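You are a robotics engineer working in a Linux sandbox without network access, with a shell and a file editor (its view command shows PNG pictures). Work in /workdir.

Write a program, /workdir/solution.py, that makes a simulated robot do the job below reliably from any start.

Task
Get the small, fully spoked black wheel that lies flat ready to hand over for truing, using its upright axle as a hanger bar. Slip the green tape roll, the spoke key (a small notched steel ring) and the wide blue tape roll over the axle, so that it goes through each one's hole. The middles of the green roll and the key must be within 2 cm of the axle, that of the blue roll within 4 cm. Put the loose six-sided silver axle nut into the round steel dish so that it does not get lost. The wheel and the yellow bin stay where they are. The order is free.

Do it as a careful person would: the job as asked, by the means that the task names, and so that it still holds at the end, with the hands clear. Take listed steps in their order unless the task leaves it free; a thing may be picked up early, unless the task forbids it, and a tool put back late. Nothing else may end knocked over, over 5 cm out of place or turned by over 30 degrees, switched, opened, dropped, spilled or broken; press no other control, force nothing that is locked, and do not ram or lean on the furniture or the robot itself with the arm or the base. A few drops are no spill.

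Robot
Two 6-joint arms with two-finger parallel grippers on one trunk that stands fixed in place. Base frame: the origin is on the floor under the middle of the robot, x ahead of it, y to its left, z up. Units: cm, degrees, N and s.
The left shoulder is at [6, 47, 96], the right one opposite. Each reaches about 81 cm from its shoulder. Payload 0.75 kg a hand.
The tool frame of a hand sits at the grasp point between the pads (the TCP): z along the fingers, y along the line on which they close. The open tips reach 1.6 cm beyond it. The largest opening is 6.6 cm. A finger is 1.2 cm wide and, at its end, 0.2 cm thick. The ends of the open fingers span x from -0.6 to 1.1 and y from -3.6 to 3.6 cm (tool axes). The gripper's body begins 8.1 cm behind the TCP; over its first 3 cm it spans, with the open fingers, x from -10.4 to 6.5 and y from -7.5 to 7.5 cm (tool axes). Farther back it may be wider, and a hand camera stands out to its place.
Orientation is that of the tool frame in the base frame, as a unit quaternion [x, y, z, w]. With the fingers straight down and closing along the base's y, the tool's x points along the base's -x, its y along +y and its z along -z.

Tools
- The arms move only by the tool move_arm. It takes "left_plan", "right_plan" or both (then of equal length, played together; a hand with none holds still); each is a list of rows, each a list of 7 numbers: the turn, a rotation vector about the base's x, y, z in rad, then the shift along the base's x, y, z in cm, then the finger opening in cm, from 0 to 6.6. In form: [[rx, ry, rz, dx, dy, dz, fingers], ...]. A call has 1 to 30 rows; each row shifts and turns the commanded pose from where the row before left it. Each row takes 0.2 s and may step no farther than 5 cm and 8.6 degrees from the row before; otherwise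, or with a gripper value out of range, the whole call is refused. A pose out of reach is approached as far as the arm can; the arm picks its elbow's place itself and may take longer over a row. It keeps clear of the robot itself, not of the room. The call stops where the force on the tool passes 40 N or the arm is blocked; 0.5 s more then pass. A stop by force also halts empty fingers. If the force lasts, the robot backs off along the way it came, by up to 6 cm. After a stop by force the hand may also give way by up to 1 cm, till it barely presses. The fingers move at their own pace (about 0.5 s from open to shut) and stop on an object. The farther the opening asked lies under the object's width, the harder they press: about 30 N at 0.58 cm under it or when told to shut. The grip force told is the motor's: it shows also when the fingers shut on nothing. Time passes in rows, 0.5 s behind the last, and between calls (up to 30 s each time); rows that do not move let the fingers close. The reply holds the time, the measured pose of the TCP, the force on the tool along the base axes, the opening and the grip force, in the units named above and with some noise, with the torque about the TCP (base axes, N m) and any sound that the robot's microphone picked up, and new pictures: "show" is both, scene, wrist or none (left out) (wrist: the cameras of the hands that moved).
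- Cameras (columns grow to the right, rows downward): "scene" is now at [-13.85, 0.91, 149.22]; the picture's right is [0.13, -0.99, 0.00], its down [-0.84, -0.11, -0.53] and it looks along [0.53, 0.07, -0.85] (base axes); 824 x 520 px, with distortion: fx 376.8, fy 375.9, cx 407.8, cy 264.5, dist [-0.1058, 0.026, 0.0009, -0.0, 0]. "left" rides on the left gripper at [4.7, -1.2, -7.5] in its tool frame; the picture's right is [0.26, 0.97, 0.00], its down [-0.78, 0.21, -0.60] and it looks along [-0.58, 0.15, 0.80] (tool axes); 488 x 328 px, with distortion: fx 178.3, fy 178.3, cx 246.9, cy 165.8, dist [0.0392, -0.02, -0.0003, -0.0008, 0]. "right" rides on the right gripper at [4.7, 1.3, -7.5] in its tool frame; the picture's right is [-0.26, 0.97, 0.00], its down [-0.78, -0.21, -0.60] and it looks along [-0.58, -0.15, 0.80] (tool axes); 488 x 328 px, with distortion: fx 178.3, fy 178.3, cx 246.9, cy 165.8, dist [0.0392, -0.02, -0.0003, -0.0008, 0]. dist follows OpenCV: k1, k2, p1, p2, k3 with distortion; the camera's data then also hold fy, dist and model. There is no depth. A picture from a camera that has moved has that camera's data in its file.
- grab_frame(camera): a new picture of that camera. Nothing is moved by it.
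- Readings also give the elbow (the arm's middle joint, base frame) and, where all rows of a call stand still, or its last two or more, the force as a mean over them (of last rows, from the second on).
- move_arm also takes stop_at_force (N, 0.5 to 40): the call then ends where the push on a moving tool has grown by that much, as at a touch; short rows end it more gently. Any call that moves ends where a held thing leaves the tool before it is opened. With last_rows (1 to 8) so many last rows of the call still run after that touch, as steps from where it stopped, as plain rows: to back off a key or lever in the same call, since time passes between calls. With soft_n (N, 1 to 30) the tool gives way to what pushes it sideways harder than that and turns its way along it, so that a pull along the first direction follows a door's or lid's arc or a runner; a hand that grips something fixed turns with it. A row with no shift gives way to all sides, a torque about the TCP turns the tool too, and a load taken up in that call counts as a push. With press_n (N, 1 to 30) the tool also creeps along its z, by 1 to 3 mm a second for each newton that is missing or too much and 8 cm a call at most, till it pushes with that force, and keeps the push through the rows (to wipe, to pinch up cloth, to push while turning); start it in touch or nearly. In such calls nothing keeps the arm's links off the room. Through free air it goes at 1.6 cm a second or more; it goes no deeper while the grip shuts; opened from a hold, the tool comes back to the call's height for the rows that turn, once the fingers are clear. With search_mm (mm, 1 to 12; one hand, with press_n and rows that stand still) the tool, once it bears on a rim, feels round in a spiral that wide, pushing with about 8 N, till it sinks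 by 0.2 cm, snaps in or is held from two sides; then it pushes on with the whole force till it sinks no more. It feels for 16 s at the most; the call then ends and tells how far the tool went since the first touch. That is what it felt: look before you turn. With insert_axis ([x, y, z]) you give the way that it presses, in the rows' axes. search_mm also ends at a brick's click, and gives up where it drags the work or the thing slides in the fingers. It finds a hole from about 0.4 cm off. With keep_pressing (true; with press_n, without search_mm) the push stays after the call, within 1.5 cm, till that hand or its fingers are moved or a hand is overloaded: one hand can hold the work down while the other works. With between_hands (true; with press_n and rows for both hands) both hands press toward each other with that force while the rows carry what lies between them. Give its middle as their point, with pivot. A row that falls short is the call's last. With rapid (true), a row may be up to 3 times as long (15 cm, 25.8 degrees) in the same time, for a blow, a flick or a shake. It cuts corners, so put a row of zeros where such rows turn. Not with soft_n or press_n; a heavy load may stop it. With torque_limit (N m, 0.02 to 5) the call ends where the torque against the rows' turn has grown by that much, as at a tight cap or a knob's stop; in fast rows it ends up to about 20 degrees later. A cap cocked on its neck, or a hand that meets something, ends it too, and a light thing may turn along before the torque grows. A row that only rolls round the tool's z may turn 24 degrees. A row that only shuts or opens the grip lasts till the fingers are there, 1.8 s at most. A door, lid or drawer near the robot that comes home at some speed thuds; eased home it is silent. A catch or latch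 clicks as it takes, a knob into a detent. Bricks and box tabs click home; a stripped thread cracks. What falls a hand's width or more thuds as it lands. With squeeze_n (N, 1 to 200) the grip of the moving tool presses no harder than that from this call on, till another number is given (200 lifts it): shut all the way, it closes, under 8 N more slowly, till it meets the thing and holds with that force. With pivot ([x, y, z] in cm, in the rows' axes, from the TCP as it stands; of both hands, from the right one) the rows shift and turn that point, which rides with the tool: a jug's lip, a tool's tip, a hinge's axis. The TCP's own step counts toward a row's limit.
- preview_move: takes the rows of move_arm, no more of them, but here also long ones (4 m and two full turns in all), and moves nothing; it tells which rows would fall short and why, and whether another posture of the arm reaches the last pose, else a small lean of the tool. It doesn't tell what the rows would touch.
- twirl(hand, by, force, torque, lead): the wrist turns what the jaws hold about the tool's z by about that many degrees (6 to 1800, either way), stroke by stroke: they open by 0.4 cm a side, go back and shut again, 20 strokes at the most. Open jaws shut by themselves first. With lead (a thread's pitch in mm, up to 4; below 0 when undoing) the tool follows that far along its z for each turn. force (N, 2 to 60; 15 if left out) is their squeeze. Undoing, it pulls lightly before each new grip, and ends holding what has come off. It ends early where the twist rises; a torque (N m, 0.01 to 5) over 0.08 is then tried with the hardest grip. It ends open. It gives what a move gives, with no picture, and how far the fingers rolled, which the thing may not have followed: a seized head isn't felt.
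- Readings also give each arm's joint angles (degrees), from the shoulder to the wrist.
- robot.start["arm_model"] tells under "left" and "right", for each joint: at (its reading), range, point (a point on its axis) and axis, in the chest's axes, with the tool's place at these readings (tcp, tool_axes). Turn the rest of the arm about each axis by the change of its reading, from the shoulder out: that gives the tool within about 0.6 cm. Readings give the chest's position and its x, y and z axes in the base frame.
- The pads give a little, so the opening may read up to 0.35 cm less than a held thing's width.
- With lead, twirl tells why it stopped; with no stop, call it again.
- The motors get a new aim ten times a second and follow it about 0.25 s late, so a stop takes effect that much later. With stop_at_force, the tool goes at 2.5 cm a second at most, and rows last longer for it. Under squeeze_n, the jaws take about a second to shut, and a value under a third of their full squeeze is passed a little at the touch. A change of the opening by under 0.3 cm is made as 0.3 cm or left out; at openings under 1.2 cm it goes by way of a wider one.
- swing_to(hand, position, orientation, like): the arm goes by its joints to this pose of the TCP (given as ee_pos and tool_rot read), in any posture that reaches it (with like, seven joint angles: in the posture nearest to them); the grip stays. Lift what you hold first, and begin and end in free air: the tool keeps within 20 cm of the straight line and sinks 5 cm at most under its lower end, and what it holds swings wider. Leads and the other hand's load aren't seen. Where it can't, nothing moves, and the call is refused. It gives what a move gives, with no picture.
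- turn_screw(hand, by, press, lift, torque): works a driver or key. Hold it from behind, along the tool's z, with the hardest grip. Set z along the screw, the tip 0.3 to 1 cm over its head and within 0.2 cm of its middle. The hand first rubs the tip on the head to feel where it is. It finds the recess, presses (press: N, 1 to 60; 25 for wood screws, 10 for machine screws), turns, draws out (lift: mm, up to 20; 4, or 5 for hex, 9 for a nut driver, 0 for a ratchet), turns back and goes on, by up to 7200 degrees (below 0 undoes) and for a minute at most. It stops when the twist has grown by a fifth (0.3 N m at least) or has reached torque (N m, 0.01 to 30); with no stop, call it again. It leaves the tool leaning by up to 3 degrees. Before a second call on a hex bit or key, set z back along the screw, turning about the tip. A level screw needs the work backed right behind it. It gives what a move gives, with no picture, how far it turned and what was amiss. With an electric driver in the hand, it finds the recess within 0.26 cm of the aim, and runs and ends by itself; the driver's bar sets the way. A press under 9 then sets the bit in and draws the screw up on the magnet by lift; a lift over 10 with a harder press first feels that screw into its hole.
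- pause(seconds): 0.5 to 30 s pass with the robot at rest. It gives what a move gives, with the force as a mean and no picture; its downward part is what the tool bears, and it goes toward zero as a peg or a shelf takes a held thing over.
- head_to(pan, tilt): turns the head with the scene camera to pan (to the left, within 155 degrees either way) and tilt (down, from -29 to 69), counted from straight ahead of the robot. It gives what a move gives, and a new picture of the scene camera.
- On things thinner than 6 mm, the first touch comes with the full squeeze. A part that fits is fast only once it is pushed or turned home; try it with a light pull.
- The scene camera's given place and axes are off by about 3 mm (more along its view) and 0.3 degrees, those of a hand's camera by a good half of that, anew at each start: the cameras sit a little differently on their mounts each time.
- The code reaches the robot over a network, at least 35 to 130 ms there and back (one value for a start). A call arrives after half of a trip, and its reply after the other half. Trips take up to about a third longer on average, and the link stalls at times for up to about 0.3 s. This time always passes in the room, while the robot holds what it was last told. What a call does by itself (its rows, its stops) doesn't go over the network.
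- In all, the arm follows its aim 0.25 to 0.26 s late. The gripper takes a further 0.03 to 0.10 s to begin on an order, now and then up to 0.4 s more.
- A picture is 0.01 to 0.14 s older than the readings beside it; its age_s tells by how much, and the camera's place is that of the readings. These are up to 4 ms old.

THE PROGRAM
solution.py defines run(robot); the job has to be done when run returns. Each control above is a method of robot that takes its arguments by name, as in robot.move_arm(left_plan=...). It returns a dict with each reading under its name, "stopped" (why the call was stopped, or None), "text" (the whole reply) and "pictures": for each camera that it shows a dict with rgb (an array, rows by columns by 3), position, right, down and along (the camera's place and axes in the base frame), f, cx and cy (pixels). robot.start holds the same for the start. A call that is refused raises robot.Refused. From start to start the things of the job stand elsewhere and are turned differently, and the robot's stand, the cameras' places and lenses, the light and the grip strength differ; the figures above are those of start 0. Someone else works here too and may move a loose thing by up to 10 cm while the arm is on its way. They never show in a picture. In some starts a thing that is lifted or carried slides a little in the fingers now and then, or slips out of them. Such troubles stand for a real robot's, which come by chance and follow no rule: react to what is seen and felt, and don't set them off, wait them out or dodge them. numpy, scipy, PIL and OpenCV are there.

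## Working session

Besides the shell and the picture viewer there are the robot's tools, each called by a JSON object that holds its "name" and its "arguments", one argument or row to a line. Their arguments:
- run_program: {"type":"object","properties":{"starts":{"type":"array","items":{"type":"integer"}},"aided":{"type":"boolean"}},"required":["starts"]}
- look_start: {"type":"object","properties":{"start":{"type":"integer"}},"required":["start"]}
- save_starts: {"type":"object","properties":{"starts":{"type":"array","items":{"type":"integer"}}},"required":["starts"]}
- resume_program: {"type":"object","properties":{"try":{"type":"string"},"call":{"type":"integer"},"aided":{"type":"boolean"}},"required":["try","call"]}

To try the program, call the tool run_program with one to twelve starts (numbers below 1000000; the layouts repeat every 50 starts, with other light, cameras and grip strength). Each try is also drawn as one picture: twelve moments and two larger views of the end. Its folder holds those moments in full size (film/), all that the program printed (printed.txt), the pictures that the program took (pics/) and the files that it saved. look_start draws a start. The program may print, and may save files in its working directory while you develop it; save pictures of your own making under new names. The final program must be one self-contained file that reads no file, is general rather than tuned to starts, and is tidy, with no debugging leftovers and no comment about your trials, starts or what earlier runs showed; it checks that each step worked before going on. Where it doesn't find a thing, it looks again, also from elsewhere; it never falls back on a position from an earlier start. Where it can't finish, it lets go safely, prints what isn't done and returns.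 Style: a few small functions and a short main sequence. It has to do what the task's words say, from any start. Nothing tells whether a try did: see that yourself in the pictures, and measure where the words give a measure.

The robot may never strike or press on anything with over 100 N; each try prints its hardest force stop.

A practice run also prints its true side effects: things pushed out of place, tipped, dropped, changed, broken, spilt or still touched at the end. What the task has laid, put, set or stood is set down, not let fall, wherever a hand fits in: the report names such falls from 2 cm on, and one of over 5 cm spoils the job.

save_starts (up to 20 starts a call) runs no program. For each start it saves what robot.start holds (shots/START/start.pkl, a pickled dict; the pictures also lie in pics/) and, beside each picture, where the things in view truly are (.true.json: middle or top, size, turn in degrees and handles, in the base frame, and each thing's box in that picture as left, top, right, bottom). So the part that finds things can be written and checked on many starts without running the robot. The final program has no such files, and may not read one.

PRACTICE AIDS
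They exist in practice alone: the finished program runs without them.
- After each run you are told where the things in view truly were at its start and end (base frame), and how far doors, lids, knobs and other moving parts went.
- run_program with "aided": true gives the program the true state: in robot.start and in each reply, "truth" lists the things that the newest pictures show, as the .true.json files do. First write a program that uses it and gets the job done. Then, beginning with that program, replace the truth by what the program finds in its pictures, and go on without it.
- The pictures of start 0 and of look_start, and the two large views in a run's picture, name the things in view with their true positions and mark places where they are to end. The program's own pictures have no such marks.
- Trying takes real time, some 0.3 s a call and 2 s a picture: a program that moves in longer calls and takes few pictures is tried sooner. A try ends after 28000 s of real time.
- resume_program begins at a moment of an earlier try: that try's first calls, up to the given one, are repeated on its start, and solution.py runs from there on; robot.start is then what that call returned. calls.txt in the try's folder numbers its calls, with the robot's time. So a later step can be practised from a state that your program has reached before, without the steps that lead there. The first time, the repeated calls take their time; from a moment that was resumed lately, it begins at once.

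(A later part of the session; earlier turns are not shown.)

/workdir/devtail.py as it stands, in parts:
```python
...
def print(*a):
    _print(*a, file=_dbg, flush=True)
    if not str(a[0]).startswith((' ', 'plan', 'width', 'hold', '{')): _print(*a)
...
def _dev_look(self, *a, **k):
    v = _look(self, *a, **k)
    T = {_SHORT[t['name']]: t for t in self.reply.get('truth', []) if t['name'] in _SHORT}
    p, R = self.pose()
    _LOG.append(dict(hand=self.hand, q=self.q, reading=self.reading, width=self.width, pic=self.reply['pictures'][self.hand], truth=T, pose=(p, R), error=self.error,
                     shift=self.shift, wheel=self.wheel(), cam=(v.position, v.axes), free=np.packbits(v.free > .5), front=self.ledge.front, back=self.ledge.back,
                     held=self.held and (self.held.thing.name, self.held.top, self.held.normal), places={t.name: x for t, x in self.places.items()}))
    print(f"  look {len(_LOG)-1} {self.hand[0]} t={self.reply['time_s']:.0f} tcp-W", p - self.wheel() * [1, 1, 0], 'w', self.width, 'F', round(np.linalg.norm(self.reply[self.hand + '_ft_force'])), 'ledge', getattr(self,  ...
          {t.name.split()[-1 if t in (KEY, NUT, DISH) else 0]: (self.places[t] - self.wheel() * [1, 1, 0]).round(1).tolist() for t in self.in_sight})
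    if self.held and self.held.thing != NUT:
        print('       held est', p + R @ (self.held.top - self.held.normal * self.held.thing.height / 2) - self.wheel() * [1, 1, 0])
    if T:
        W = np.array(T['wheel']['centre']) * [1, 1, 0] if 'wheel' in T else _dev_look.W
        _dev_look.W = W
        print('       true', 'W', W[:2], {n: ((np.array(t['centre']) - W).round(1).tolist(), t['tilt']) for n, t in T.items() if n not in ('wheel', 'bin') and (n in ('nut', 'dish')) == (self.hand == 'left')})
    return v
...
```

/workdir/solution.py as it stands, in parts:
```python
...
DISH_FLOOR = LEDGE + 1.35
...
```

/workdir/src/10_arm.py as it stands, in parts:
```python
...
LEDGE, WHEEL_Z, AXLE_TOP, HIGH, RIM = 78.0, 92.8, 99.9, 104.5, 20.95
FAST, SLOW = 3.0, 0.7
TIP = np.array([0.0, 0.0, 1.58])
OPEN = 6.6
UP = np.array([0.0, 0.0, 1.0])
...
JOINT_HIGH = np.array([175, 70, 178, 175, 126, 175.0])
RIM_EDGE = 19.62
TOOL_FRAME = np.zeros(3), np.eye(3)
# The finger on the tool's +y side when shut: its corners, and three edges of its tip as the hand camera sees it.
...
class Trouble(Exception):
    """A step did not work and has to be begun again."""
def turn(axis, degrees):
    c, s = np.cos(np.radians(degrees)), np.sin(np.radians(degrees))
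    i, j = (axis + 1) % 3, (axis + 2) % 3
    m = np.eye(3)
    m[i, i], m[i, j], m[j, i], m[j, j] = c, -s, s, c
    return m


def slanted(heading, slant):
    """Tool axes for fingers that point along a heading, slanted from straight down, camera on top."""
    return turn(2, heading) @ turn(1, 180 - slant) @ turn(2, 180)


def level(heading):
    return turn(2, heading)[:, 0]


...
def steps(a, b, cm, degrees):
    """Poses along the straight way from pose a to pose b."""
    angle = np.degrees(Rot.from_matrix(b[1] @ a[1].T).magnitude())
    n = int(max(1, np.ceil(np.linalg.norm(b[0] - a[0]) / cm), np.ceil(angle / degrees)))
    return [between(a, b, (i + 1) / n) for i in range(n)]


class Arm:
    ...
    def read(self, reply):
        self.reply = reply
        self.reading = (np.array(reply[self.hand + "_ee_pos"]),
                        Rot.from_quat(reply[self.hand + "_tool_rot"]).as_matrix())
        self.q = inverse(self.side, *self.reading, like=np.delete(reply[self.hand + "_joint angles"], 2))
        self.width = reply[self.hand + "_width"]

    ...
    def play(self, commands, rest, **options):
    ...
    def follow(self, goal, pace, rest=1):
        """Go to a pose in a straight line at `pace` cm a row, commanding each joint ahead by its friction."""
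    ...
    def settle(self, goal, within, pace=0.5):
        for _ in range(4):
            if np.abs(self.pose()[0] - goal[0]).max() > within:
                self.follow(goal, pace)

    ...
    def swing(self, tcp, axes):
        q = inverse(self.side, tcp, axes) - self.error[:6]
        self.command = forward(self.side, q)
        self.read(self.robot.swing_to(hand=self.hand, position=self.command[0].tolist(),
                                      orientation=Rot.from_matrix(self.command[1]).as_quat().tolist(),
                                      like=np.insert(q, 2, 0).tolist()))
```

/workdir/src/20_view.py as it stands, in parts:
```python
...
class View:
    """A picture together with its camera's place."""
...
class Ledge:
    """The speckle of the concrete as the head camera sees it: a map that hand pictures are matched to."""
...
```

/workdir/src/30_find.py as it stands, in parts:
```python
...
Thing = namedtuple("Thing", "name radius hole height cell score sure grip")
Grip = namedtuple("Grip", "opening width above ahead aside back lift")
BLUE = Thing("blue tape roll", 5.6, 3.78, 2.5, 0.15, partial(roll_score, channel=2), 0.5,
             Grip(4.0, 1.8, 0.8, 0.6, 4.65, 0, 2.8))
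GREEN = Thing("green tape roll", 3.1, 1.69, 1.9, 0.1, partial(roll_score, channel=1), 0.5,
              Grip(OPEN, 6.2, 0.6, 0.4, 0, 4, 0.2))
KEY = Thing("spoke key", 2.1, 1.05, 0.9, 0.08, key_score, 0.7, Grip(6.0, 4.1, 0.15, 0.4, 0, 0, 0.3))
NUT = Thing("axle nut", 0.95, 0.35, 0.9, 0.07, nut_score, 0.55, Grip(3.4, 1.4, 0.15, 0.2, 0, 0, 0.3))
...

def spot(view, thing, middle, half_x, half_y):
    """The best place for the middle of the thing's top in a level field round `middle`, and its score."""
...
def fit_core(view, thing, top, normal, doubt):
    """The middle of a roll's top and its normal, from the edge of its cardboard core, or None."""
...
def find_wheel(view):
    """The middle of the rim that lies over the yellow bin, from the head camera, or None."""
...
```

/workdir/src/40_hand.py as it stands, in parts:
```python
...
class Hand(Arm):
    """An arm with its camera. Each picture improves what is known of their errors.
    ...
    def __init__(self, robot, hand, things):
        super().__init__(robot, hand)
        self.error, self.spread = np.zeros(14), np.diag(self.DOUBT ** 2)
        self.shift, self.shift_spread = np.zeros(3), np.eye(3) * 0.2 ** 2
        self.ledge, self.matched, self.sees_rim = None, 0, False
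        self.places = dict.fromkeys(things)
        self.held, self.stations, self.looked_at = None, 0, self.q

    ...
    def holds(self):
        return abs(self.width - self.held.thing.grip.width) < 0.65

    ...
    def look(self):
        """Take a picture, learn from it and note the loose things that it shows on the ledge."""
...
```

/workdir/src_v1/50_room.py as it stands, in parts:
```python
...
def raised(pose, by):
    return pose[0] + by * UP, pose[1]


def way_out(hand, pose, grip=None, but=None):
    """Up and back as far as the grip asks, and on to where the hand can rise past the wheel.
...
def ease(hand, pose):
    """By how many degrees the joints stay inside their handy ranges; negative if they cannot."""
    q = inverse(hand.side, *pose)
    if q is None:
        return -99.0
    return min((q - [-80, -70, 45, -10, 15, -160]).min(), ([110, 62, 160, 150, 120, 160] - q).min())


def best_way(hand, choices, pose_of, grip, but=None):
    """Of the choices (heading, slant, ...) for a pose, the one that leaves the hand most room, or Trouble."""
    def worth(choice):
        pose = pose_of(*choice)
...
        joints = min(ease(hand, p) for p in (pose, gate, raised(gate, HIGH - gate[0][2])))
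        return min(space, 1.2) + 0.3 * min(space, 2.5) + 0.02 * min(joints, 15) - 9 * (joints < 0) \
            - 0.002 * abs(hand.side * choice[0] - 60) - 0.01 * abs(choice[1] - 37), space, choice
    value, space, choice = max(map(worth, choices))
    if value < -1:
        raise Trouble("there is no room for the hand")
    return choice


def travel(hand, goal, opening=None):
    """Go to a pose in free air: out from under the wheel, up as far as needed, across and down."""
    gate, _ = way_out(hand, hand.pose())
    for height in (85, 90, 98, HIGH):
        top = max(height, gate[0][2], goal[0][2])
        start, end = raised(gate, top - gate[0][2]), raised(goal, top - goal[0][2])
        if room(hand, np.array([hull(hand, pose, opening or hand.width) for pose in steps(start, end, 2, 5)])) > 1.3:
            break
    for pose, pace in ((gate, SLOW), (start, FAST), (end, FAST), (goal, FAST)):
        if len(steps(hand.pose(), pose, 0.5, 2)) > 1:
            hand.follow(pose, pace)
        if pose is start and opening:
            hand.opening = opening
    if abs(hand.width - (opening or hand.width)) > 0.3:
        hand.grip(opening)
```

View /workdir/v/a.png

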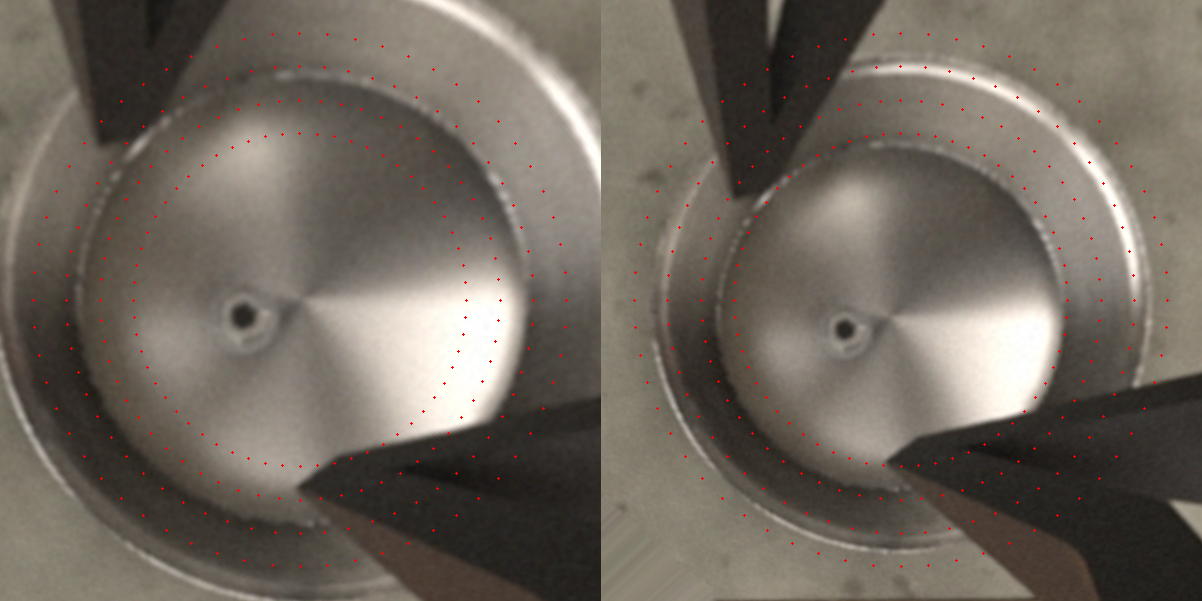

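```bash
cd /workdir && cat > src/60_job.py <<'E'


# ---------------------------------------------------------------- taking and setting down

# What a hand holds: the middle of its top and its normal in the tool's axes, and the pose and slant it was taken at.
Held = namedtuple("Held", "thing top normal origin slant")
HEADINGS = np.arange(0, 136, 5)
# Where the hand looks from: its place from the wheel's middle (forward, outward), its height, heading and slant.
STATIONS = [(-3, 38, 97, 60, 40), (-3, 10, 106, 60, 42), (-2, 30, 90, 75, 40), (0, 52, 95, 70, 38), (4, 28, 87, 90, 45),
            (-10, 25, 87, 55, 45), (4, 42, 90, 60, 38), (-8, 44, 90, 75, 38), (3, 64, 93, 60, 38), (-8, 60, 93, 60, 38)]
PARKED = -3, 38, 108, 60, 40


def station(hand, forward_by, outward_by, height, heading, slant):
    return np.r_[hand.wheel()[:2] + [forward_by, -hand.side * outward_by], height], slanted(hand.side * heading, slant)


def apart(a, b):
    return np.linalg.norm((a - b)[:2])


def search(hand, thing):
    """Look from one station after the other till the hand knows its errors and the places of its things."""
    for where in STATIONS:
        missing = {other for other, place in hand.places.items() if place is None} - {hand.held and hand.held.thing}
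        if hand.matched and hand.stations > 2 and not missing:
            return
        travel(hand, station(hand, *where), None if hand.held else OPEN)
        hand.look()
        hand.stations += 1
    if not hand.matched or hand.places[thing] is None:
        raise Trouble(f"the {thing.name} is not in sight")


def watch(hand, thing, must_show=True):
    """Look again on the way to a thing, and make sure that it is still there."""
    before = hand.places[thing]
    hand.look()
    if must_show and thing not in hand.in_sight:
        hand.places[thing] = None
    if hand.places[thing] is None or apart(hand.places[thing], before) > 1.2:
        raise Trouble(f"the {thing.name} is not where it was")


def over_axle(hand, slant):
    """The pose over the axle, at this slant, that is handiest for the arm."""
    poses = (station(hand, 0, 0, 102, heading, slant) for heading in range(40, 80, 5))
    return max(poses, key=partial(ease, hand))


def grasp_pose(hand, thing, way, up=0.0, back=0.0):
    (heading, slant, aside), grip = way, thing.grip
    axes = slanted(heading, slant)
    tips = hand.places[thing] + (grip.ahead - back) * level(heading) + aside * level(heading + 90)
    return tips + (grip.above + up - thing.height) * UP - axes @ TIP, axes


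def plan(hand, thing):
    """The heading, slant and side to take a thing from, and the room that this leaves."""
    slants = [slant for slant in range(31, 52, 2) if thing not in HUNG or ease(hand, over_axle(hand, slant)) > 8]
    ways = product(hand.side * HEADINGS, slants + [15, 23] * (thing == NUT), {thing.grip.aside, -thing.grip.aside})
    return best_way(hand, ways, partial(grasp_pose, hand, thing), thing.grip, thing)


def let_go(hand, opening, lift):
    hand.held = None
    hand.grip(opening)
    hand.follow(raised(hand.pose(), lift), SLOW)


def pick(hand, thing, way):
    """Take a thing off the ledge, correcting the way by a picture at each stage."""
    grip, pose = thing.grip, partial(grasp_pose, hand, thing, way)

    def gate():
        return way_out(hand, pose(), grip, thing)[0]

    print("plan", thing.name, way, round(way_out(hand, pose(), grip, thing)[1], 2), gate()[0] - pose()[0])
    if way_out(hand, pose(), grip, thing)[1] < -0.6:
        raise Trouble(f"there is no room for the hand at the {thing.name}")
    travel(hand, raised(gate(), max(86 - gate()[0][2], 3)), OPEN)
    watch(hand, thing, thing == DISH)
    hand.opening = grip.opening
    hand.follow(raised(gate(), 1.5), 1.0)
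    watch(hand, thing, False)
    hand.follow(gate(), 0.5)
    if apart(gate()[0], pose()[0]) > 4.5:
        hand.follow(pose(grip.lift, 4), SLOW)
    watch(hand, thing, thing != DISH)
    if grip.back:
        hand.settle(pose(grip.lift, 3.5), 0.1)
    hand.follow(pose(grip.lift), 0.5)
    watch(hand, thing, thing != DISH)
    hand.follow(pose(), 0.5)
    hand.settle(pose(), 0.15)
    hand.grip(0.0)
    print("width", hand.width, hand.pose()[0] - pose()[0])
    tcp, axes = hand.pose()
    hand.held = Held(thing, axes.T @ (hand.places[thing] - tcp), axes.T @ UP, (tcp, axes), way[1])
    hand.places[thing] = None
    if not hand.holds():
        raise Trouble(f"the fingers missed the {thing.name}")
    hand.follow(raised(hand.pose(), 0.35), 0.3)


def set_down(hand, pose, grip):
    """Bring what the hand holds to a pose, let go and rise."""
    gate = way_out(hand, pose, grip)[0]
    travel(hand, raised(gate, 3))
    for goal, pace in ((gate, 1.0), (raised(pose, grip.lift), SLOW), (pose, 0.5)):
        hand.follow(goal, pace)
    let_go(hand, grip.opening, grip.lift)


def put_back(hand):
    set_down(hand, raised(hand.held.origin, 0.7), hand.held.thing.grip)


# ---------------------------------------------------------------- the rings

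# For each ring: the height of its underside when it is let go, of its top at rest, and how far off the axle it may be.
HUNG = {BLUE: (96.3, 98.15, 3.0), GREEN: (97.9, 98.8, 1.4), KEY: (99.0, 99.7, 1.2)}


def measure_hold(hand):
    """Look where the held ring sits in the fingers and where the axle is. If the ring does not show, put it back."""
    view, thing = hand.look(), hand.held.thing
    tcp, axes = hand.pose()
    sunk = [0] if thing == KEY else [0, 0.6, 1.2, 1.8]
    top, score = max((spot(view, thing, tcp + axes @ hand.held.top - by * UP, 2, 2) for by in sunk), key=lambda find: find[1])
    found = (top, UP) if thing == KEY else fit_core(view, thing, top, axes @ hand.held.normal, [0.3, 0.3, 0.3, 0.08, 0.08])
    print("hold", round(score, 2), found and (axes.T @ (found[0] - tcp) - hand.held.top, found[1]))
    if score < 0.7 * thing.sure or not found:
        put_back(hand)
        raise Trouble(f"the {thing.name} sat badly in the fingers")
    hand.held = hand.held._replace(top=axes.T @ (found[0] - tcp), normal=axes.T @ found[1])
    return found[0]


def slip_over_axle(hand):
    """Lower the held ring round the axle and let go just over where it comes to rest."""
    thing, axes = hand.held.thing, over_axle(hand, hand.held.slant)[1]

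    def pose_at(underside):
        return np.r_[hand.wheel()[:2], underside + thing.height] - axes @ hand.held.top, axes

    travel(hand, pose_at(AXLE_TOP + 3))
    for underside in (AXLE_TOP + 1.5, AXLE_TOP + 0.6):
        measure_hold(hand)
        if not hand.sees_rim:
            raise Trouble("the wheel's rim is not in sight")
        hand.follow(pose_at(underside), 0.5)
    hand.settle(pose_at(AXLE_TOP + 0.6), 0.15)
    hand.follow(pose_at(HUNG[thing][0]), 0.3)
    print("hold at rest", hand.pose()[0] - pose_at(HUNG[thing][0])[0])
    if apart(measure_hold(hand), hand.wheel()) > thing.hole - 0.3 or hand.pose()[0][2] > pose_at(AXLE_TOP - 0.3)[0][2]:
        raise Trouble(f"the {thing.name} did not go over the axle")
    let_go(hand, min(OPEN, hand.width + 1.2), 106 - hand.pose()[0][2])


def hangs(hand, ring):
    """Whether a look from above shows the ring round the axle."""
    _, height, limit = HUNG[ring]
    for where in ((-1, 0, 106, 55, 40), (-2, 2, 108, 65, 44)):
        travel(hand, station(hand, *where), OPEN)
        top, score = spot(hand.look(), ring, np.r_[hand.wheel()[:2], height], 5, 5)
        print("hold: hangs", ring.name, top - hand.wheel(), round(score, 2))
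        if score > 0.8 * ring.sure and apart(top, hand.wheel()) < limit:
            return True
    return False


def hang(hand, ring):
    if not hand.held:
        search(hand, ring)
        pick(hand, ring, plan(hand, ring)[0])
    slip_over_axle(hand)
    if not hangs(hand, ring):
        raise Trouble(f"the {ring.name} is not seen on the axle")
    del hand.places[ring]


# ---------------------------------------------------------------- the nut and its dish

def slide_dish(hand, goal):
    """Pinch the dish's wall and slide it over the ledge, noting where it stood at first."""
    way = hand.dish_home[1] if hand.dish_home else plan(hand, DISH)[0]
    pick(hand, DISH, way)
    tcp, axes = hand.pose()
    top = tcp + axes @ hand.held.top
    hand.dish_home = hand.dish_home or (top, way)
    hand.follow((tcp + (goal - top) * [1, 1, 0], axes), SLOW)
    hand.look()
    let_go(hand, DISH.grip.opening, DISH.grip.lift)
    search(hand, DISH)


def lower_into_dish(hand):
    """Set the held nut down on the floor of the dish."""
    def pose_of(way):
        heading, slant, ahead = way
        axes = slanted(heading, slant)
        return np.r_[hand.places[DISH][:2], DISH_FLOOR + 0.45] + ahead * level(heading) - axes @ TIP, axes

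    search(hand, DISH)
    grip = NUT.grip._replace(lift=5.5)
    way, space = best_way(hand, product(hand.side * HEADINGS, (20, 25, 30, 35), (-3, 0, 2)), pose_of, grip)
    print("plan dish", way, round(space, 2))
    travel(hand, raised(way_out(hand, pose_of(way), grip)[0], 4))
    watch(hand, DISH)
    set_down(hand, pose_of(way), grip)
    hand.grip(OPEN)
    hand.look()


def in_dish(hand):
    search(hand, NUT)
    search(hand, DISH)
    return apart(hand.places[NUT], hand.places[DISH]) < DISH.radius


def stow(hand, nut):
    if not hand.held:
        if in_dish(hand):
            return
        way, space = plan(hand, nut)
        if space < 0.4 and hand.places[DISH][1] < hand.wheel()[1] + 38:
            slide_dish(hand, np.r_[hand.places[DISH][0], hand.wheel()[1] + 45, 0])
            way = plan(hand, nut)[0]
        pick(hand, nut, way)
    lower_into_dish(hand)
    if not in_dish(hand):
        raise Trouble("the nut is not in the dish")


def bring_back(hand, dish):
    """Return the dish to its place if it had to make way."""
    if hand.dish_home:
        search(hand, dish)
        if apart(hand.places[dish], hand.dish_home[0]) > 2:
            slide_dish(hand, hand.dish_home[0])
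        if apart(hand.places[dish], hand.dish_home[0]) > 2:
            raise Trouble("the dish is not back in its place")


# ---------------------------------------------------------------- the job

def set_up(robot):
    """Clear the head camera's view, map the ledge and bring both hands to their own side of the wheel."""
    hands = Hand(robot, "left", (NUT, DISH)), Hand(robot, "right", HUNG)
    for hand in hands:
        hand.play(steps(hand.command, (np.array([27, -52.0 * hand.side, 114]), turn(1, 180)), 4, 8), 1)
    for pan, tilt in ((0, 48), (8, 42), (-8, 54)):
        view = View(robot.head_to(pan=pan, tilt=tilt)["pictures"]["scene"])
        wheel = find_wheel(view)
        if wheel is not None:
            ledge = Ledge(view, wheel)
            for hand in hands:
                hand.ledge = ledge
                hand.swing(*station(hand, *PARKED))
            return hands
    raise Trouble("the wheel is not in sight")


def attempt(step, hand, thing):
    """Do a step, beginning again after any trouble. Tells whether it worked."""
    for _ in range(8):
        try:
            if hand.held and (hand.held.thing == DISH or not hand.holds()):
                let_go(hand, hand.held.thing.grip.opening, hand.held.thing.grip.lift)
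            step(hand, thing)
            return True
        except (Trouble, hand.robot.Refused) as trouble:
            print(f"again: {trouble}")
    return False


def run(robot):
    left, right = set_up(robot)
    for step, hand, thing in ((hang, right, BLUE), (hang, right, GREEN), (hang, right, KEY), (stow, left, NUT), (bring_back, left, DISH))[FROM:]:
        if not attempt(step, hand, thing):
            print("NOT DONE", thing.name)
            return
        if thing in (KEY, DISH):
            travel(hand, station(hand, *PARKED))
FROM = 3
E
python3 - <<'E'
p='/workdir/src/50_room.py'; s=open(p).read()
a=s.index('def best_way'); b=s.index('def travel')
s=s[:a]+'''def best_way(hand, ways, pose_of, grip, but=None):
    """Of the ways (heading, slant, ...) to a pose, the one that suits the hand best, and the room that it leaves."""
    def worth(way):
        pose = pose_of(way)
        gate, space = way_out(hand, pose, grip, but)
        joints = min(ease(hand, p) for p in (pose, gate, raised(gate, HIGH - gate[0][2])))
        return (joints >= 0, min(space, 1.2) + 0.3 * min(space, 2.5) + 0.02 * min(joints, 15)
                - 0.002 * abs(hand.side * way[0] - 60) - 0.01 * abs(way[1] - 37), way, space)
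    reachable, _, way, space = max(map(worth, ways))
    if not reachable:
        raise Trouble("the place is out of reach")
    return way, space


'''+s[b:]
open(p,'w').write(s)
p='/workdir/src/30_find.py'; s=open(p).read()
s=s.replace('DISH = Thing("steel dish", 7.5, 6.0, 4.2, 0.15, dish_score, 0.85, None)','DISH = Thing("steel dish", 7.5, 6.0, 4.2, 0.15, dish_score, 0.85, Grip(4.0, 0.7, 2.4, 0.6, 6.9, 0, 2.4))')
s=s.replace("Grip(OPEN, 6.2, 0.6, 0.4, 0, 4, 0.2)","Grip(OPEN, 6.1, 0.45, 0.4, 0, 4, 0.25)")
open(p,'w').write(s)
p='/workdir/src/10_arm.py'; s=open(p).read()
s=s.replace("RIM_EDGE = 19.62\n","RIM_EDGE, DISH_FLOOR = 19.62, 79.35\n")
open(p,'w').write(s)
p='/workdir/src/40_hand.py'; s=open(p).read()
s=s.replace("self.held, self.stations, self.looked_at = None, 0, self.q","self.held, self.dish_home, self.stations, self.looked_at = None, None, 0, self.q")
open(p,'w').write(s)
p='/workdir/devtail.py'; s=open(p).read()
s=s.replace("t['tilt']) for","t['tilt'], t['yaw']) for")
open(p,'w').write(s)
E
./build.sh
```

```text
1041 solution.py
```

{"name": "run_program", "arguments": {
  "starts": [24,36],
  "aided": true
}}

```text
start 24: the program ran to its end; ended at 176 s after 100 calls; force stops 0; side effects: none; picture: runs/013_start24/film.png
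truly, at the start (base frame, cm): front axle nut middle [50.7, 7.5, 78.4], turned -147.0 degrees; steel parts dish middle [42.8, 21.2, 80.1], turned -97.0 degrees; insulating tape middle [41.3, -40.7, 78.9], turned 20.0 degrees; small laced wheel middle [45.0, -5.0, 92.8], turned -90.0 degrees; spoke key middle [51.0, -36.2, 78.4], turned -169.0 degrees; masking tape middle [45.0, -60.4, 79.2], turned -90.0 degrees; parts bin middle [45.0, -5.0, 84.2], turned -90.0 degrees
truly, at the end (base frame, cm): front axle nut middle [43.9, 19.8, 79.8], turned -120.0 degrees; steel parts dish middle [43.1, 21.2, 80.1], turned -80.0 degrees; insulating tape middle [41.3, -40.7, 78.9], turned 20.0 degrees; small laced wheel middle [45.0, -5.0, 92.8], turned -90.0 degrees; spoke key middle [51.0, -36.2, 78.4], turned -169.0 degrees; masking tape middle [45.0, -60.4, 79.2], turned -90.0 degrees; reflector bag middle [63.3, -41.4, 81.1], turned -90.0 degrees; spanner middle [43.0, -70.0, 78.4], turned -8.0 degrees
again: the steel dish is not where it was
again: the steel dish is not where it was
again: the steel dish is not where it was
again: the steel dish is not where it was

start 36: the program ran to its end; ended at 147 s after 87 calls; force stops 0; side effects: none; picture: runs/013_start36/film.png
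truly, at the start (base frame, cm): front axle nut middle [44.0, 16.1, 78.4], turned 156.0 degrees; steel parts dish middle [44.8, 26.7, 80.1], turned -88.0 degrees; insulating tape middle [36.7, -30.2, 78.9], turned 54.0 degrees; small laced wheel middle [45.0, 0.0, 92.8], turned -90.0 degrees; spoke key middle [51.9, -23.2, 78.4], turned 40.0 degrees; masking tape middle [45.0, -48.0, 79.2], turned -90.0 degrees; parts bin middle [45.0, 0.0, 84.2], turned -90.0 degrees
truly, at the end (base frame, cm): front axle nut middle [46.5, 25.9, 79.8], turned 179.0 degrees; steel parts dish middle [45.6, 27.7, 80.1], turned -81.0 degrees; insulating tape middle [36.7, -30.2, 78.9], turned 54.0 degrees; small laced wheel middle [45.0, 0.0, 92.8], turned -90.0 degrees; spoke key middle [51.9, -23.2, 78.4], turned 40.0 degrees; masking tape middle [45.0, -48.0, 79.2], turned -90.0 degrees; reflector bag middle [63.2, -36.4, 81.1], turned -90.0 degrees; spanner middle [43.0, -65.0, 78.4], turned -8.0 degrees
again: the steel dish is not where it was
```

```bash
cd /workdir; cut -c1-190 runs/013_start24/dbg.txt; echo; grep -A6 -B3 -E "^(width|again)" runs/013_start36/dbg.txt | cut -c1-190
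```

```text
  look 0 l t=13 tcp-W [-3.53 38.01 96.24] w 6.61 F 6 ledge (78, 76, 1.26, 0.02) rim None {'dish': [-2.6, 26.1, 82.2]}
       true W [45. -5.] {'nut': ([5.7, 12.5, 78.4], 0, -147.0), 'dish': ([-2.2, 26.2, 80.1], 0, -97.0)}
  look 1 l t=19 tcp-W [ -2.8   10.33 106.09] w 6.61 F 15 ledge (15, 15, 0.15, 0.03) rim 80 {'nut': [5.6, 12.2, 78.9]}
       true W [45. -5.] {'nut': ([5.7, 12.5, 78.4], 0, -147.0), 'dish': ([-2.2, 26.2, 80.1], 0, -97.0)}
  look 2 l t=25 tcp-W [-2.06 29.93 90.08] w 6.61 F 6 ledge (45, 43, 0.34, 0.04) rim None {'dish': [-2.5, 25.9, 82.2]}
       true W [45. -5.] {'nut': ([5.7, 12.5, 78.4], 0, -147.0), 'dish': ([-2.2, 26.2, 80.1], 0, -97.0)}
plan steel dish (np.int64(-65), 37, 6.9) 5.27 [0.  0.  2.4]
  look 3 l t=29 tcp-W [ 3.54 29.09 87.  ] w 6.61 F 6 ledge (32, 31, 0.04, 0.03) rim None {'nut': [5.5, 12.3, 78.9]}
       true W [45. -5.] {'nut': ([5.7, 12.5, 78.4], 0, -147.0), 'dish': ([-2.2, 26.2, 80.1], 0, -97.0)}
again: the steel dish is not where it was
  look 4 l t=34 tcp-W [-3.12 38.02 96.92] w 6.61 F 12 ledge (76, 70, 0.11, 0.03) rim None {'nut': [5.6, 12.3, 78.9], 'dish': [-2.7, 26.0, 82.2]}
       true W [45. -5.] {'nut': ([5.7, 12.5, 78.4], 0, -147.0), 'dish': ([-2.2, 26.2, 80.1], 0, -97.0)}
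plan steel dish (np.int64(-65), 37, 6.9) 5.27 [0.  0.  2.4]
  look 5 l t=39 tcp-W [ 3.28 29.1  86.89] w 6.61 F 5 ledge (32, 31, 0.07, 0.03) rim None {'nut': [5.4, 12.3, 78.9]}
       true W [45. -5.] {'nut': ([5.7, 12.5, 78.4], 0, -147.0), 'dish': ([-2.2, 26.2, 80.1], 0, -97.0)}
again: the steel dish is not where it was
  look 6 l t=44 tcp-W [-2.99 37.92 97.03] w 6.61 F 13 ledge (76, 71, 0.04, 0.03) rim None {'nut': [5.5, 12.3, 78.9], 'dish': [-2.7, 26.1, 82.2]}
       true W [45. -5.] {'nut': ([5.7, 12.5, 78.4], 0, -147.0), 'dish': ([-2.2, 26.2, 80.1], 0, -97.0)}
plan steel dish (np.int64(-65), 37, 6.9) 5.27 [0.  0.  2.4]
  look 7 l t=50 tcp-W [ 3.44 29.14 86.92] w 6.61 F 6 ledge (34, 33, 0.03, 0.03) rim None {'nut': [5.5, 12.3, 78.9]}
       true W [45. -5.] {'nut': ([5.7, 12.5, 78.4], 0, -147.0), 'dish': ([-2.2, 26.2, 80.1], 0, -97.0)}
again: the steel dish is not where it was
  look 8 l t=54 tcp-W [-3.14 37.99 96.97] w 6.61 F 13 ledge (77, 71, 0.04, 0.03) rim None {'nut': [5.5, 12.4, 78.9], 'dish': [-2.7, 26.1, 82.2]}
       true W [45. -5.] {'nut': ([5.7, 12.5, 78.4], 0, -147.0), 'dish': ([-2.2, 26.2, 80.1], 0, -97.0)}
plan steel dish (np.int64(-65), 37, 6.9) 5.27 [0.  0.  2.4]
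  look 9 l t=60 tcp-W [ 3.29 29.25 86.99] w 6.61 F 6 ledge (36, 32, 0.04, 0.03) rim None {'nut': [5.5, 12.3, 78.9]}
       true W [45. -5.] {'nut': ([5.7, 12.5, 78.4], 0, -147.0), 'dish': ([-2.2, 26.2, 80.1], 0, -97.0)}
again: the steel dish is not where it was
  look 10 l t=64 tcp-W [-2.96 37.97 96.93] w 6.61 F 13 ledge (75, 71, 0.04, 0.03) rim None {'nut': [5.5, 12.3, 78.9], 'dish': [-2.7, 26.1, 82.2]}
       true W [45. -5.] {'nut': ([5.7, 12.5, 78.4], 0, -147.0), 'dish': ([-2.2, 26.2, 80.1], 0, -97.0)}
plan steel dish (np.int64(-65), 37, 6.9) 5.27 [0.  0.  2.4]
  look 11 l t=70 tcp-W [ 3.32 29.36 87.07] w 6.61 F 5 ledge (34, 33, 0.05, 0.03) rim None {'nut': [5.5, 12.4, 78.9], 'dish': [-2.7, 25.7, 82.2]}
       true W [45. -5.] {'nut': ([5.7, 12.5, 78.4], 0, -147.0), 'dish': ([-2.2, 26.2, 80.1], 0, -97.0)}
  look 12 l t=72 tcp-W [ 3.35 29.11 85.51] w 3.99 F 5 ledge (18, 17, 0.04, 0.05) rim None {}
       true W [45. -5.] {'nut': ([5.7, 12.5, 78.4], 0, -147.0), 'dish': ([-2.2, 26.2, 80.1], 0, -97.0)}
  look 13 l t=75 tcp-W [ 3.41 29.03 84.  ] w 3.99 F 6 ledge (14, 12, 0.07, 0.06) rim None {'dish': [-3.0, 26.2, 82.2]}
       true W [45. -5.] {'nut': ([5.7, 12.5, 78.4], 0, -147.0), 'dish': ([-2.2, 26.2, 80.1], 0, -97.0)}
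  look 14 l t=77 tcp-W [ 3.14 29.36 84.02] w 3.99 F 14 ledge (12, 11, 0.04, 0.04) rim None {'dish': [-2.6, 25.8, 82.2]}
       true W [45. -5.] {'nut': ([5.7, 12.5, 78.4], 0, -147.0), 'dish': ([-2.2, 26.2, 80.1], 0, -97.0)}
width 0.8 [ 0.12  0.02 -0.04]
  look 15 l t=90 tcp-W [ 3.71 47.92 82.51] w 0.65 F 15 ledge (7, 6, 0.09, 0.04) rim None {}
       held est [-2.45 44.5  81.08]
       true W [45. -5.] {'nut': ([5.7, 12.5, 78.4], 0, -147.0), 'dish': ([-0.9, 43.5, 80.6], 7, -82.0)}
  look 16 l t=98 tcp-W [-2.92 38.05 97.07] w 6.61 F 12 ledge (48, 42, 0.1, 0.03) rim None {'nut': [5.5, 12.3, 78.9], 'dish': [-1.2, 43.1, 82.2]}
       true W [45. -5.] {'nut': ([5.7, 12.5, 78.4], 0, -147.0), 'dish': ([-0.7, 43.4, 80.1], 0, -82.0)}
plan axle nut (np.int64(-100), 41, 0) 0.14 [ 1.91 10.83  0.3 ]
  look 17 l t=104 tcp-W [ 7.47 23.86 85.88] w 6.61 F 5 ledge (11, 10, 0.1, 0.06) rim None {'nut': [5.5, 12.3, 78.9]}
       true W [45. -5.] {'nut': ([5.7, 12.5, 78.4], 0, -147.0), 'dish': ([-0.7, 43.4, 80.1], 0, -82.0)}
  look 18 l t=107 tcp-W [ 7.45 23.88 81.02] w 3.38 F 6 ledge (12, 8, 0.12, 0.11) rim None {}
       true W [45. -5.] {'nut': ([5.7, 12.5, 78.4], 0, -147.0), 'dish': ([-0.7, 43.4, 80.1], 0, -82.0)}
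  look 19 l t=112 tcp-W [ 6.42 16.97 79.5 ] w 3.38 F 11 ledge (3, 0, 0) rim None {'nut': [5.5, 12.3, 78.9]}
       true W [45. -5.] {'nut': ([5.7, 12.5, 78.4], 0, -147.0), 'dish': ([-0.7, 43.4, 80.1], 0, -82.0)}
  look 20 l t=116 tcp-W [ 5.91 13.05 79.57] w 3.38 F 12 ledge (3, 0, 0) rim None {'nut': [5.5, 12.3, 78.9]}
       true W [45. -5.] {'nut': ([5.7, 12.5, 78.4], 0, -147.0), 'dish': ([-0.7, 43.4, 80.1], 0, -82.0)}
width 1.22 [0.04 0.01 0.06]
plan dish (np.int64(-60), 25, 2) 2.26
  look 21 l t=129 tcp-W [-0.69 41.87 90.78] w 1.22 F 14 ledge (36, 32, 0.14, 0.05) rim None {'dish': [-1.1, 43.2, 82.2]}
       true W [45. -5.] {'nut': ([0.0, 41.7, 89.6], 16, -122.0), 'dish': ([-0.7, 43.4, 80.1], 0, -82.0)}
  look 22 l t=143 tcp-W [-0.02 41.98 86.72] w 6.61 F 8 ledge (45, 42, 0.12, 0.03) rim None {'nut': [-0.2, 41.5, 78.9], 'dish': [-1.1, 43.1, 82.2]}
       true W [45. -5.] {'nut': ([0.3, 41.8, 79.8], 0, -121.0), 'dish': ([-0.7, 43.4, 80.1], 0, -82.0)}
plan steel dish (np.int64(-65), 37, 6.9) 3.27 [0.  0.  2.4]
  look 23 l t=146 tcp-W [ 5.01 46.41 87.04] w 6.61 F 11 ledge (50, 47, 0.07, 0.04) rim None {'dish': [-1.2, 42.9, 82.2]}
       true W [45. -5.] {'nut': ([0.3, 41.8, 79.8], 0, -121.0), 'dish': ([-0.7, 43.4, 80.1], 0, -82.0)}
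  look 24 l t=149 tcp-W [ 4.84 46.23 85.48] w 3.99 F 6 ledge (29, 24, 0.06, 0.04) rim None {'dish': [-1.2, 43.0, 82.2]}
       true W [45. -5.] {'nut': ([0.3, 41.8, 79.8], 0, -121.0), 'dish': ([-0.7, 43.4, 80.1], 0, -82.0)}
  look 25 l t=151 tcp-W [ 4.81 46.26 83.96] w 3.99 F 5 ledge (20, 16, 0.08, 0.07) rim None {'dish': [-1.2, 43.0, 82.2]}
       true W [45. -5.] {'nut': ([0.3, 41.8, 79.8], 0, -121.0), 'dish': ([-0.7, 43.4, 80.1], 0, -82.0)}
  look 26 l t=154 tcp-W [ 5.03 46.27 84.12] w 3.99 F 12 ledge (25, 21, 0.07, 0.07) rim None {'dish': [-1.2, 43.0, 82.2]}
       true W [45. -5.] {'nut': ([0.3, 41.8, 79.8], 0, -121.0), 'dish': ([-0.7, 43.4, 80.1], 0, -82.0)}
width 0.8 [0.01 0.03 0.03]
  look 27 l t=166 tcp-W [ 3.75 29.2  82.13] w 0.68 F 14 ledge (0, 0, 0) rim None {'nut': [-2.1, 23.5, 78.9]}
       held est [-2.33 25.83 80.62]
       true W [45. -5.] {'nut': ([-1.0, 24.6, 80.0], 2, -121.0), 'dish': ([-2.0, 26.1, 80.2], 2, -80.0)}
  look 28 l t=174 tcp-W [-3.08 37.82 97.04] w 6.57 F 12 ledge (77, 70, 0.11, 0.03) rim None {'nut': [-1.3, 23.8, 78.9], 'dish': [-2.4, 26.1, 82.2]}
       true W [45. -5.] {'nut': ([-1.1, 24.8, 79.8], 0, -120.0), 'dish': ([-1.9, 26.2, 80.1], 0, -80.0)}

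plan steel dish (np.int64(-60), 37, 6.9) 4.92 [0.  0.  2.4]
  look 3 l t=31 tcp-W [ 5.32 30.25 87.02] w 6.61 F 7 ledge (29, 28, 0.05, 0.03) rim None {'nut': [-1.2, 15.8, 78.9]}
       true W [45.  0.] {'nut': ([-1.0, 16.1, 78.4], 0, 156.0), 'dish': ([-0.2, 26.7, 80.1], 0, -88.0)}
again: the steel dish is not where it was
  look 4 l t=35 tcp-W [-3.31 37.85 96.9 ] w 6.61 F 15 ledge (73, 70, 0.09, 0.03) rim None {'nut': [-1.2, 15.9, 78.9], 'dish': [-0.6, 26.5, 82.2]}
       true W [45.  0.] {'nut': ([-1.0, 16.1, 78.4], 0, 156.0), 'dish': ([-0.2, 26.7, 80.1], 0, -88.0)}
plan steel dish (np.int64(-60), 37, 6.9) 4.76 [0.  0.  2.4]
  look 5 l t=40 tcp-W [ 5.15 30.22 87.16] w 6.61 F 6 ledge (29, 27, 0.05, 0.02) rim None {'nut': [-1.2, 15.7, 78.9], 'dish': [-0.2, 26.2, 82.2]}
       true W [45.  0.] {'nut': ([-1.0, 16.1, 78.4], 0, 156.0), 'dish': ([-0.2, 26.7, 80.1], 0, -88.0)}
  look 6 l t=43 tcp-W [ 5.63 30.03 85.71] w 3.99 F 13 ledge (18, 17, 0.04, 0.04) rim None {}
--
       true W [45.  0.] {'nut': ([-1.0, 16.1, 78.4], 0, 156.0), 'dish': ([-0.2, 26.7, 80.1], 0, -88.0)}
  look 8 l t=48 tcp-W [ 5.41 29.94 83.93] w 3.99 F 16 ledge (15, 11, 0.05, 0.03) rim None {'dish': [-0.3, 27.2, 82.2]}
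       true W [45.  0.] {'nut': ([-1.0, 16.1, 78.4], 0, 156.0), 'dish': ([-0.2, 26.7, 80.1], 0, -88.0)}
width 0.72 [-0.1  -0.16  0.1 ]
  look 9 l t=60 tcp-W [ 4.94 48.12 82.38] w 0.61 F 16 ledge (6, 5, 0.1, 0.07) rim None {}
       held est [-0.68 44.31 80.96]
       true W [45.  0.] {'nut': ([-1.0, 16.1, 78.4], 0, 156.0), 'dish': ([0.6, 43.2, 80.5], 6, -79.0)}
  look 10 l t=69 tcp-W [-3.04 37.91 96.97] w 6.61 F 9 ledge (43, 43, 0.09, 0.03) rim None {'nut': [-1.2, 15.8, 78.9], 'dish': [0.2, 42.7, 82.2]}
       true W [45.  0.] {'nut': ([-1.0, 16.1, 78.4], 0, 156.0), 'dish': ([0.8, 43.0, 80.1], 0, -80.0)}
plan axle nut (np.int64(-70), 45, 0) 0.56 [-2.74  7.52  0.3 ]
--
       true W [45.  0.] {'nut': ([-1.0, 16.1, 78.4], 0, 156.0), 'dish': ([0.8, 43.0, 80.1], 0, -80.0)}
  look 14 l t=86 tcp-W [-1.38 16.61 79.81] w 3.38 F 13 ledge (0, 0, 0) rim None {'nut': [-1.2, 15.9, 78.9]}
       true W [45.  0.] {'nut': ([-1.0, 16.1, 78.4], 0, 156.0), 'dish': ([0.8, 43.0, 80.1], 0, -80.0)}
width 1.22 [0.08 0.09 0.03]
plan dish (np.int64(-60), 25, 2) 2.26
  look 15 l t=100 tcp-W [ 0.76 41.58 90.86] w 1.22 F 6 ledge (41, 36, 0.11, 0.05) rim None {'dish': [0.3, 42.7, 82.2]}
       true W [45.  0.] {'nut': ([1.5, 41.2, 89.7], 21, -177.0), 'dish': ([0.8, 43.0, 80.1], 0, -80.0)}
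  look 16 l t=114 tcp-W [ 1.47 41.33 86.85] w 6.61 F 9 ledge (42, 38, 0.07, 0.06) rim None {'nut': [1.3, 40.9, 78.9], 'dish': [0.4, 42.7, 82.2]}
       true W [45.  0.] {'nut': ([1.9, 41.2, 79.8], 0, -179.0), 'dish': ([0.8, 43.0, 80.1], 0, -80.0)}
plan steel dish (np.int64(-60), 37, 6.9) 3.27 [0.  0.  2.4]
--
       true W [45.  0.] {'nut': ([1.9, 41.2, 79.8], 0, -179.0), 'dish': ([0.8, 43.0, 80.1], 0, -80.0)}
  look 20 l t=124 tcp-W [ 6.08 46.41 84.03] w 3.99 F 9 ledge (15, 9, 0.13, 0.13) rim None {'dish': [0.3, 42.6, 82.2]}
       true W [45.  0.] {'nut': ([1.9, 41.2, 79.8], 0, -179.0), 'dish': ([0.8, 43.0, 80.1], 0, -80.0)}
width 0.68 [-0.1  -0.18  0.19]
  look 21 l t=136 tcp-W [ 5.65 30.74 82.76] w 0.49 F 13 ledge (0, 0, 0) rim None {'nut': [0.3, 24.3, 78.9]}
       held est [ 0.11 26.85 81.19]
       true W [45.  0.] {'nut': ([1.5, 25.8, 80.2], 7, -179.0), 'dish': ([0.4, 27.5, 80.6], 7, -80.0)}
  look 22 l t=144 tcp-W [-2.84 37.66 97.19] w 6.61 F 14 ledge (73, 69, 0.05, 0.03) rim None {'nut': [1.4, 25.0, 78.9], 'dish': [0.1, 27.6, 82.2]}
       true W [45.  0.] {'nut': ([1.5, 25.9, 79.8], 0, 179.0), 'dish': ([0.6, 27.7, 80.1], 0, -81.0)}
```

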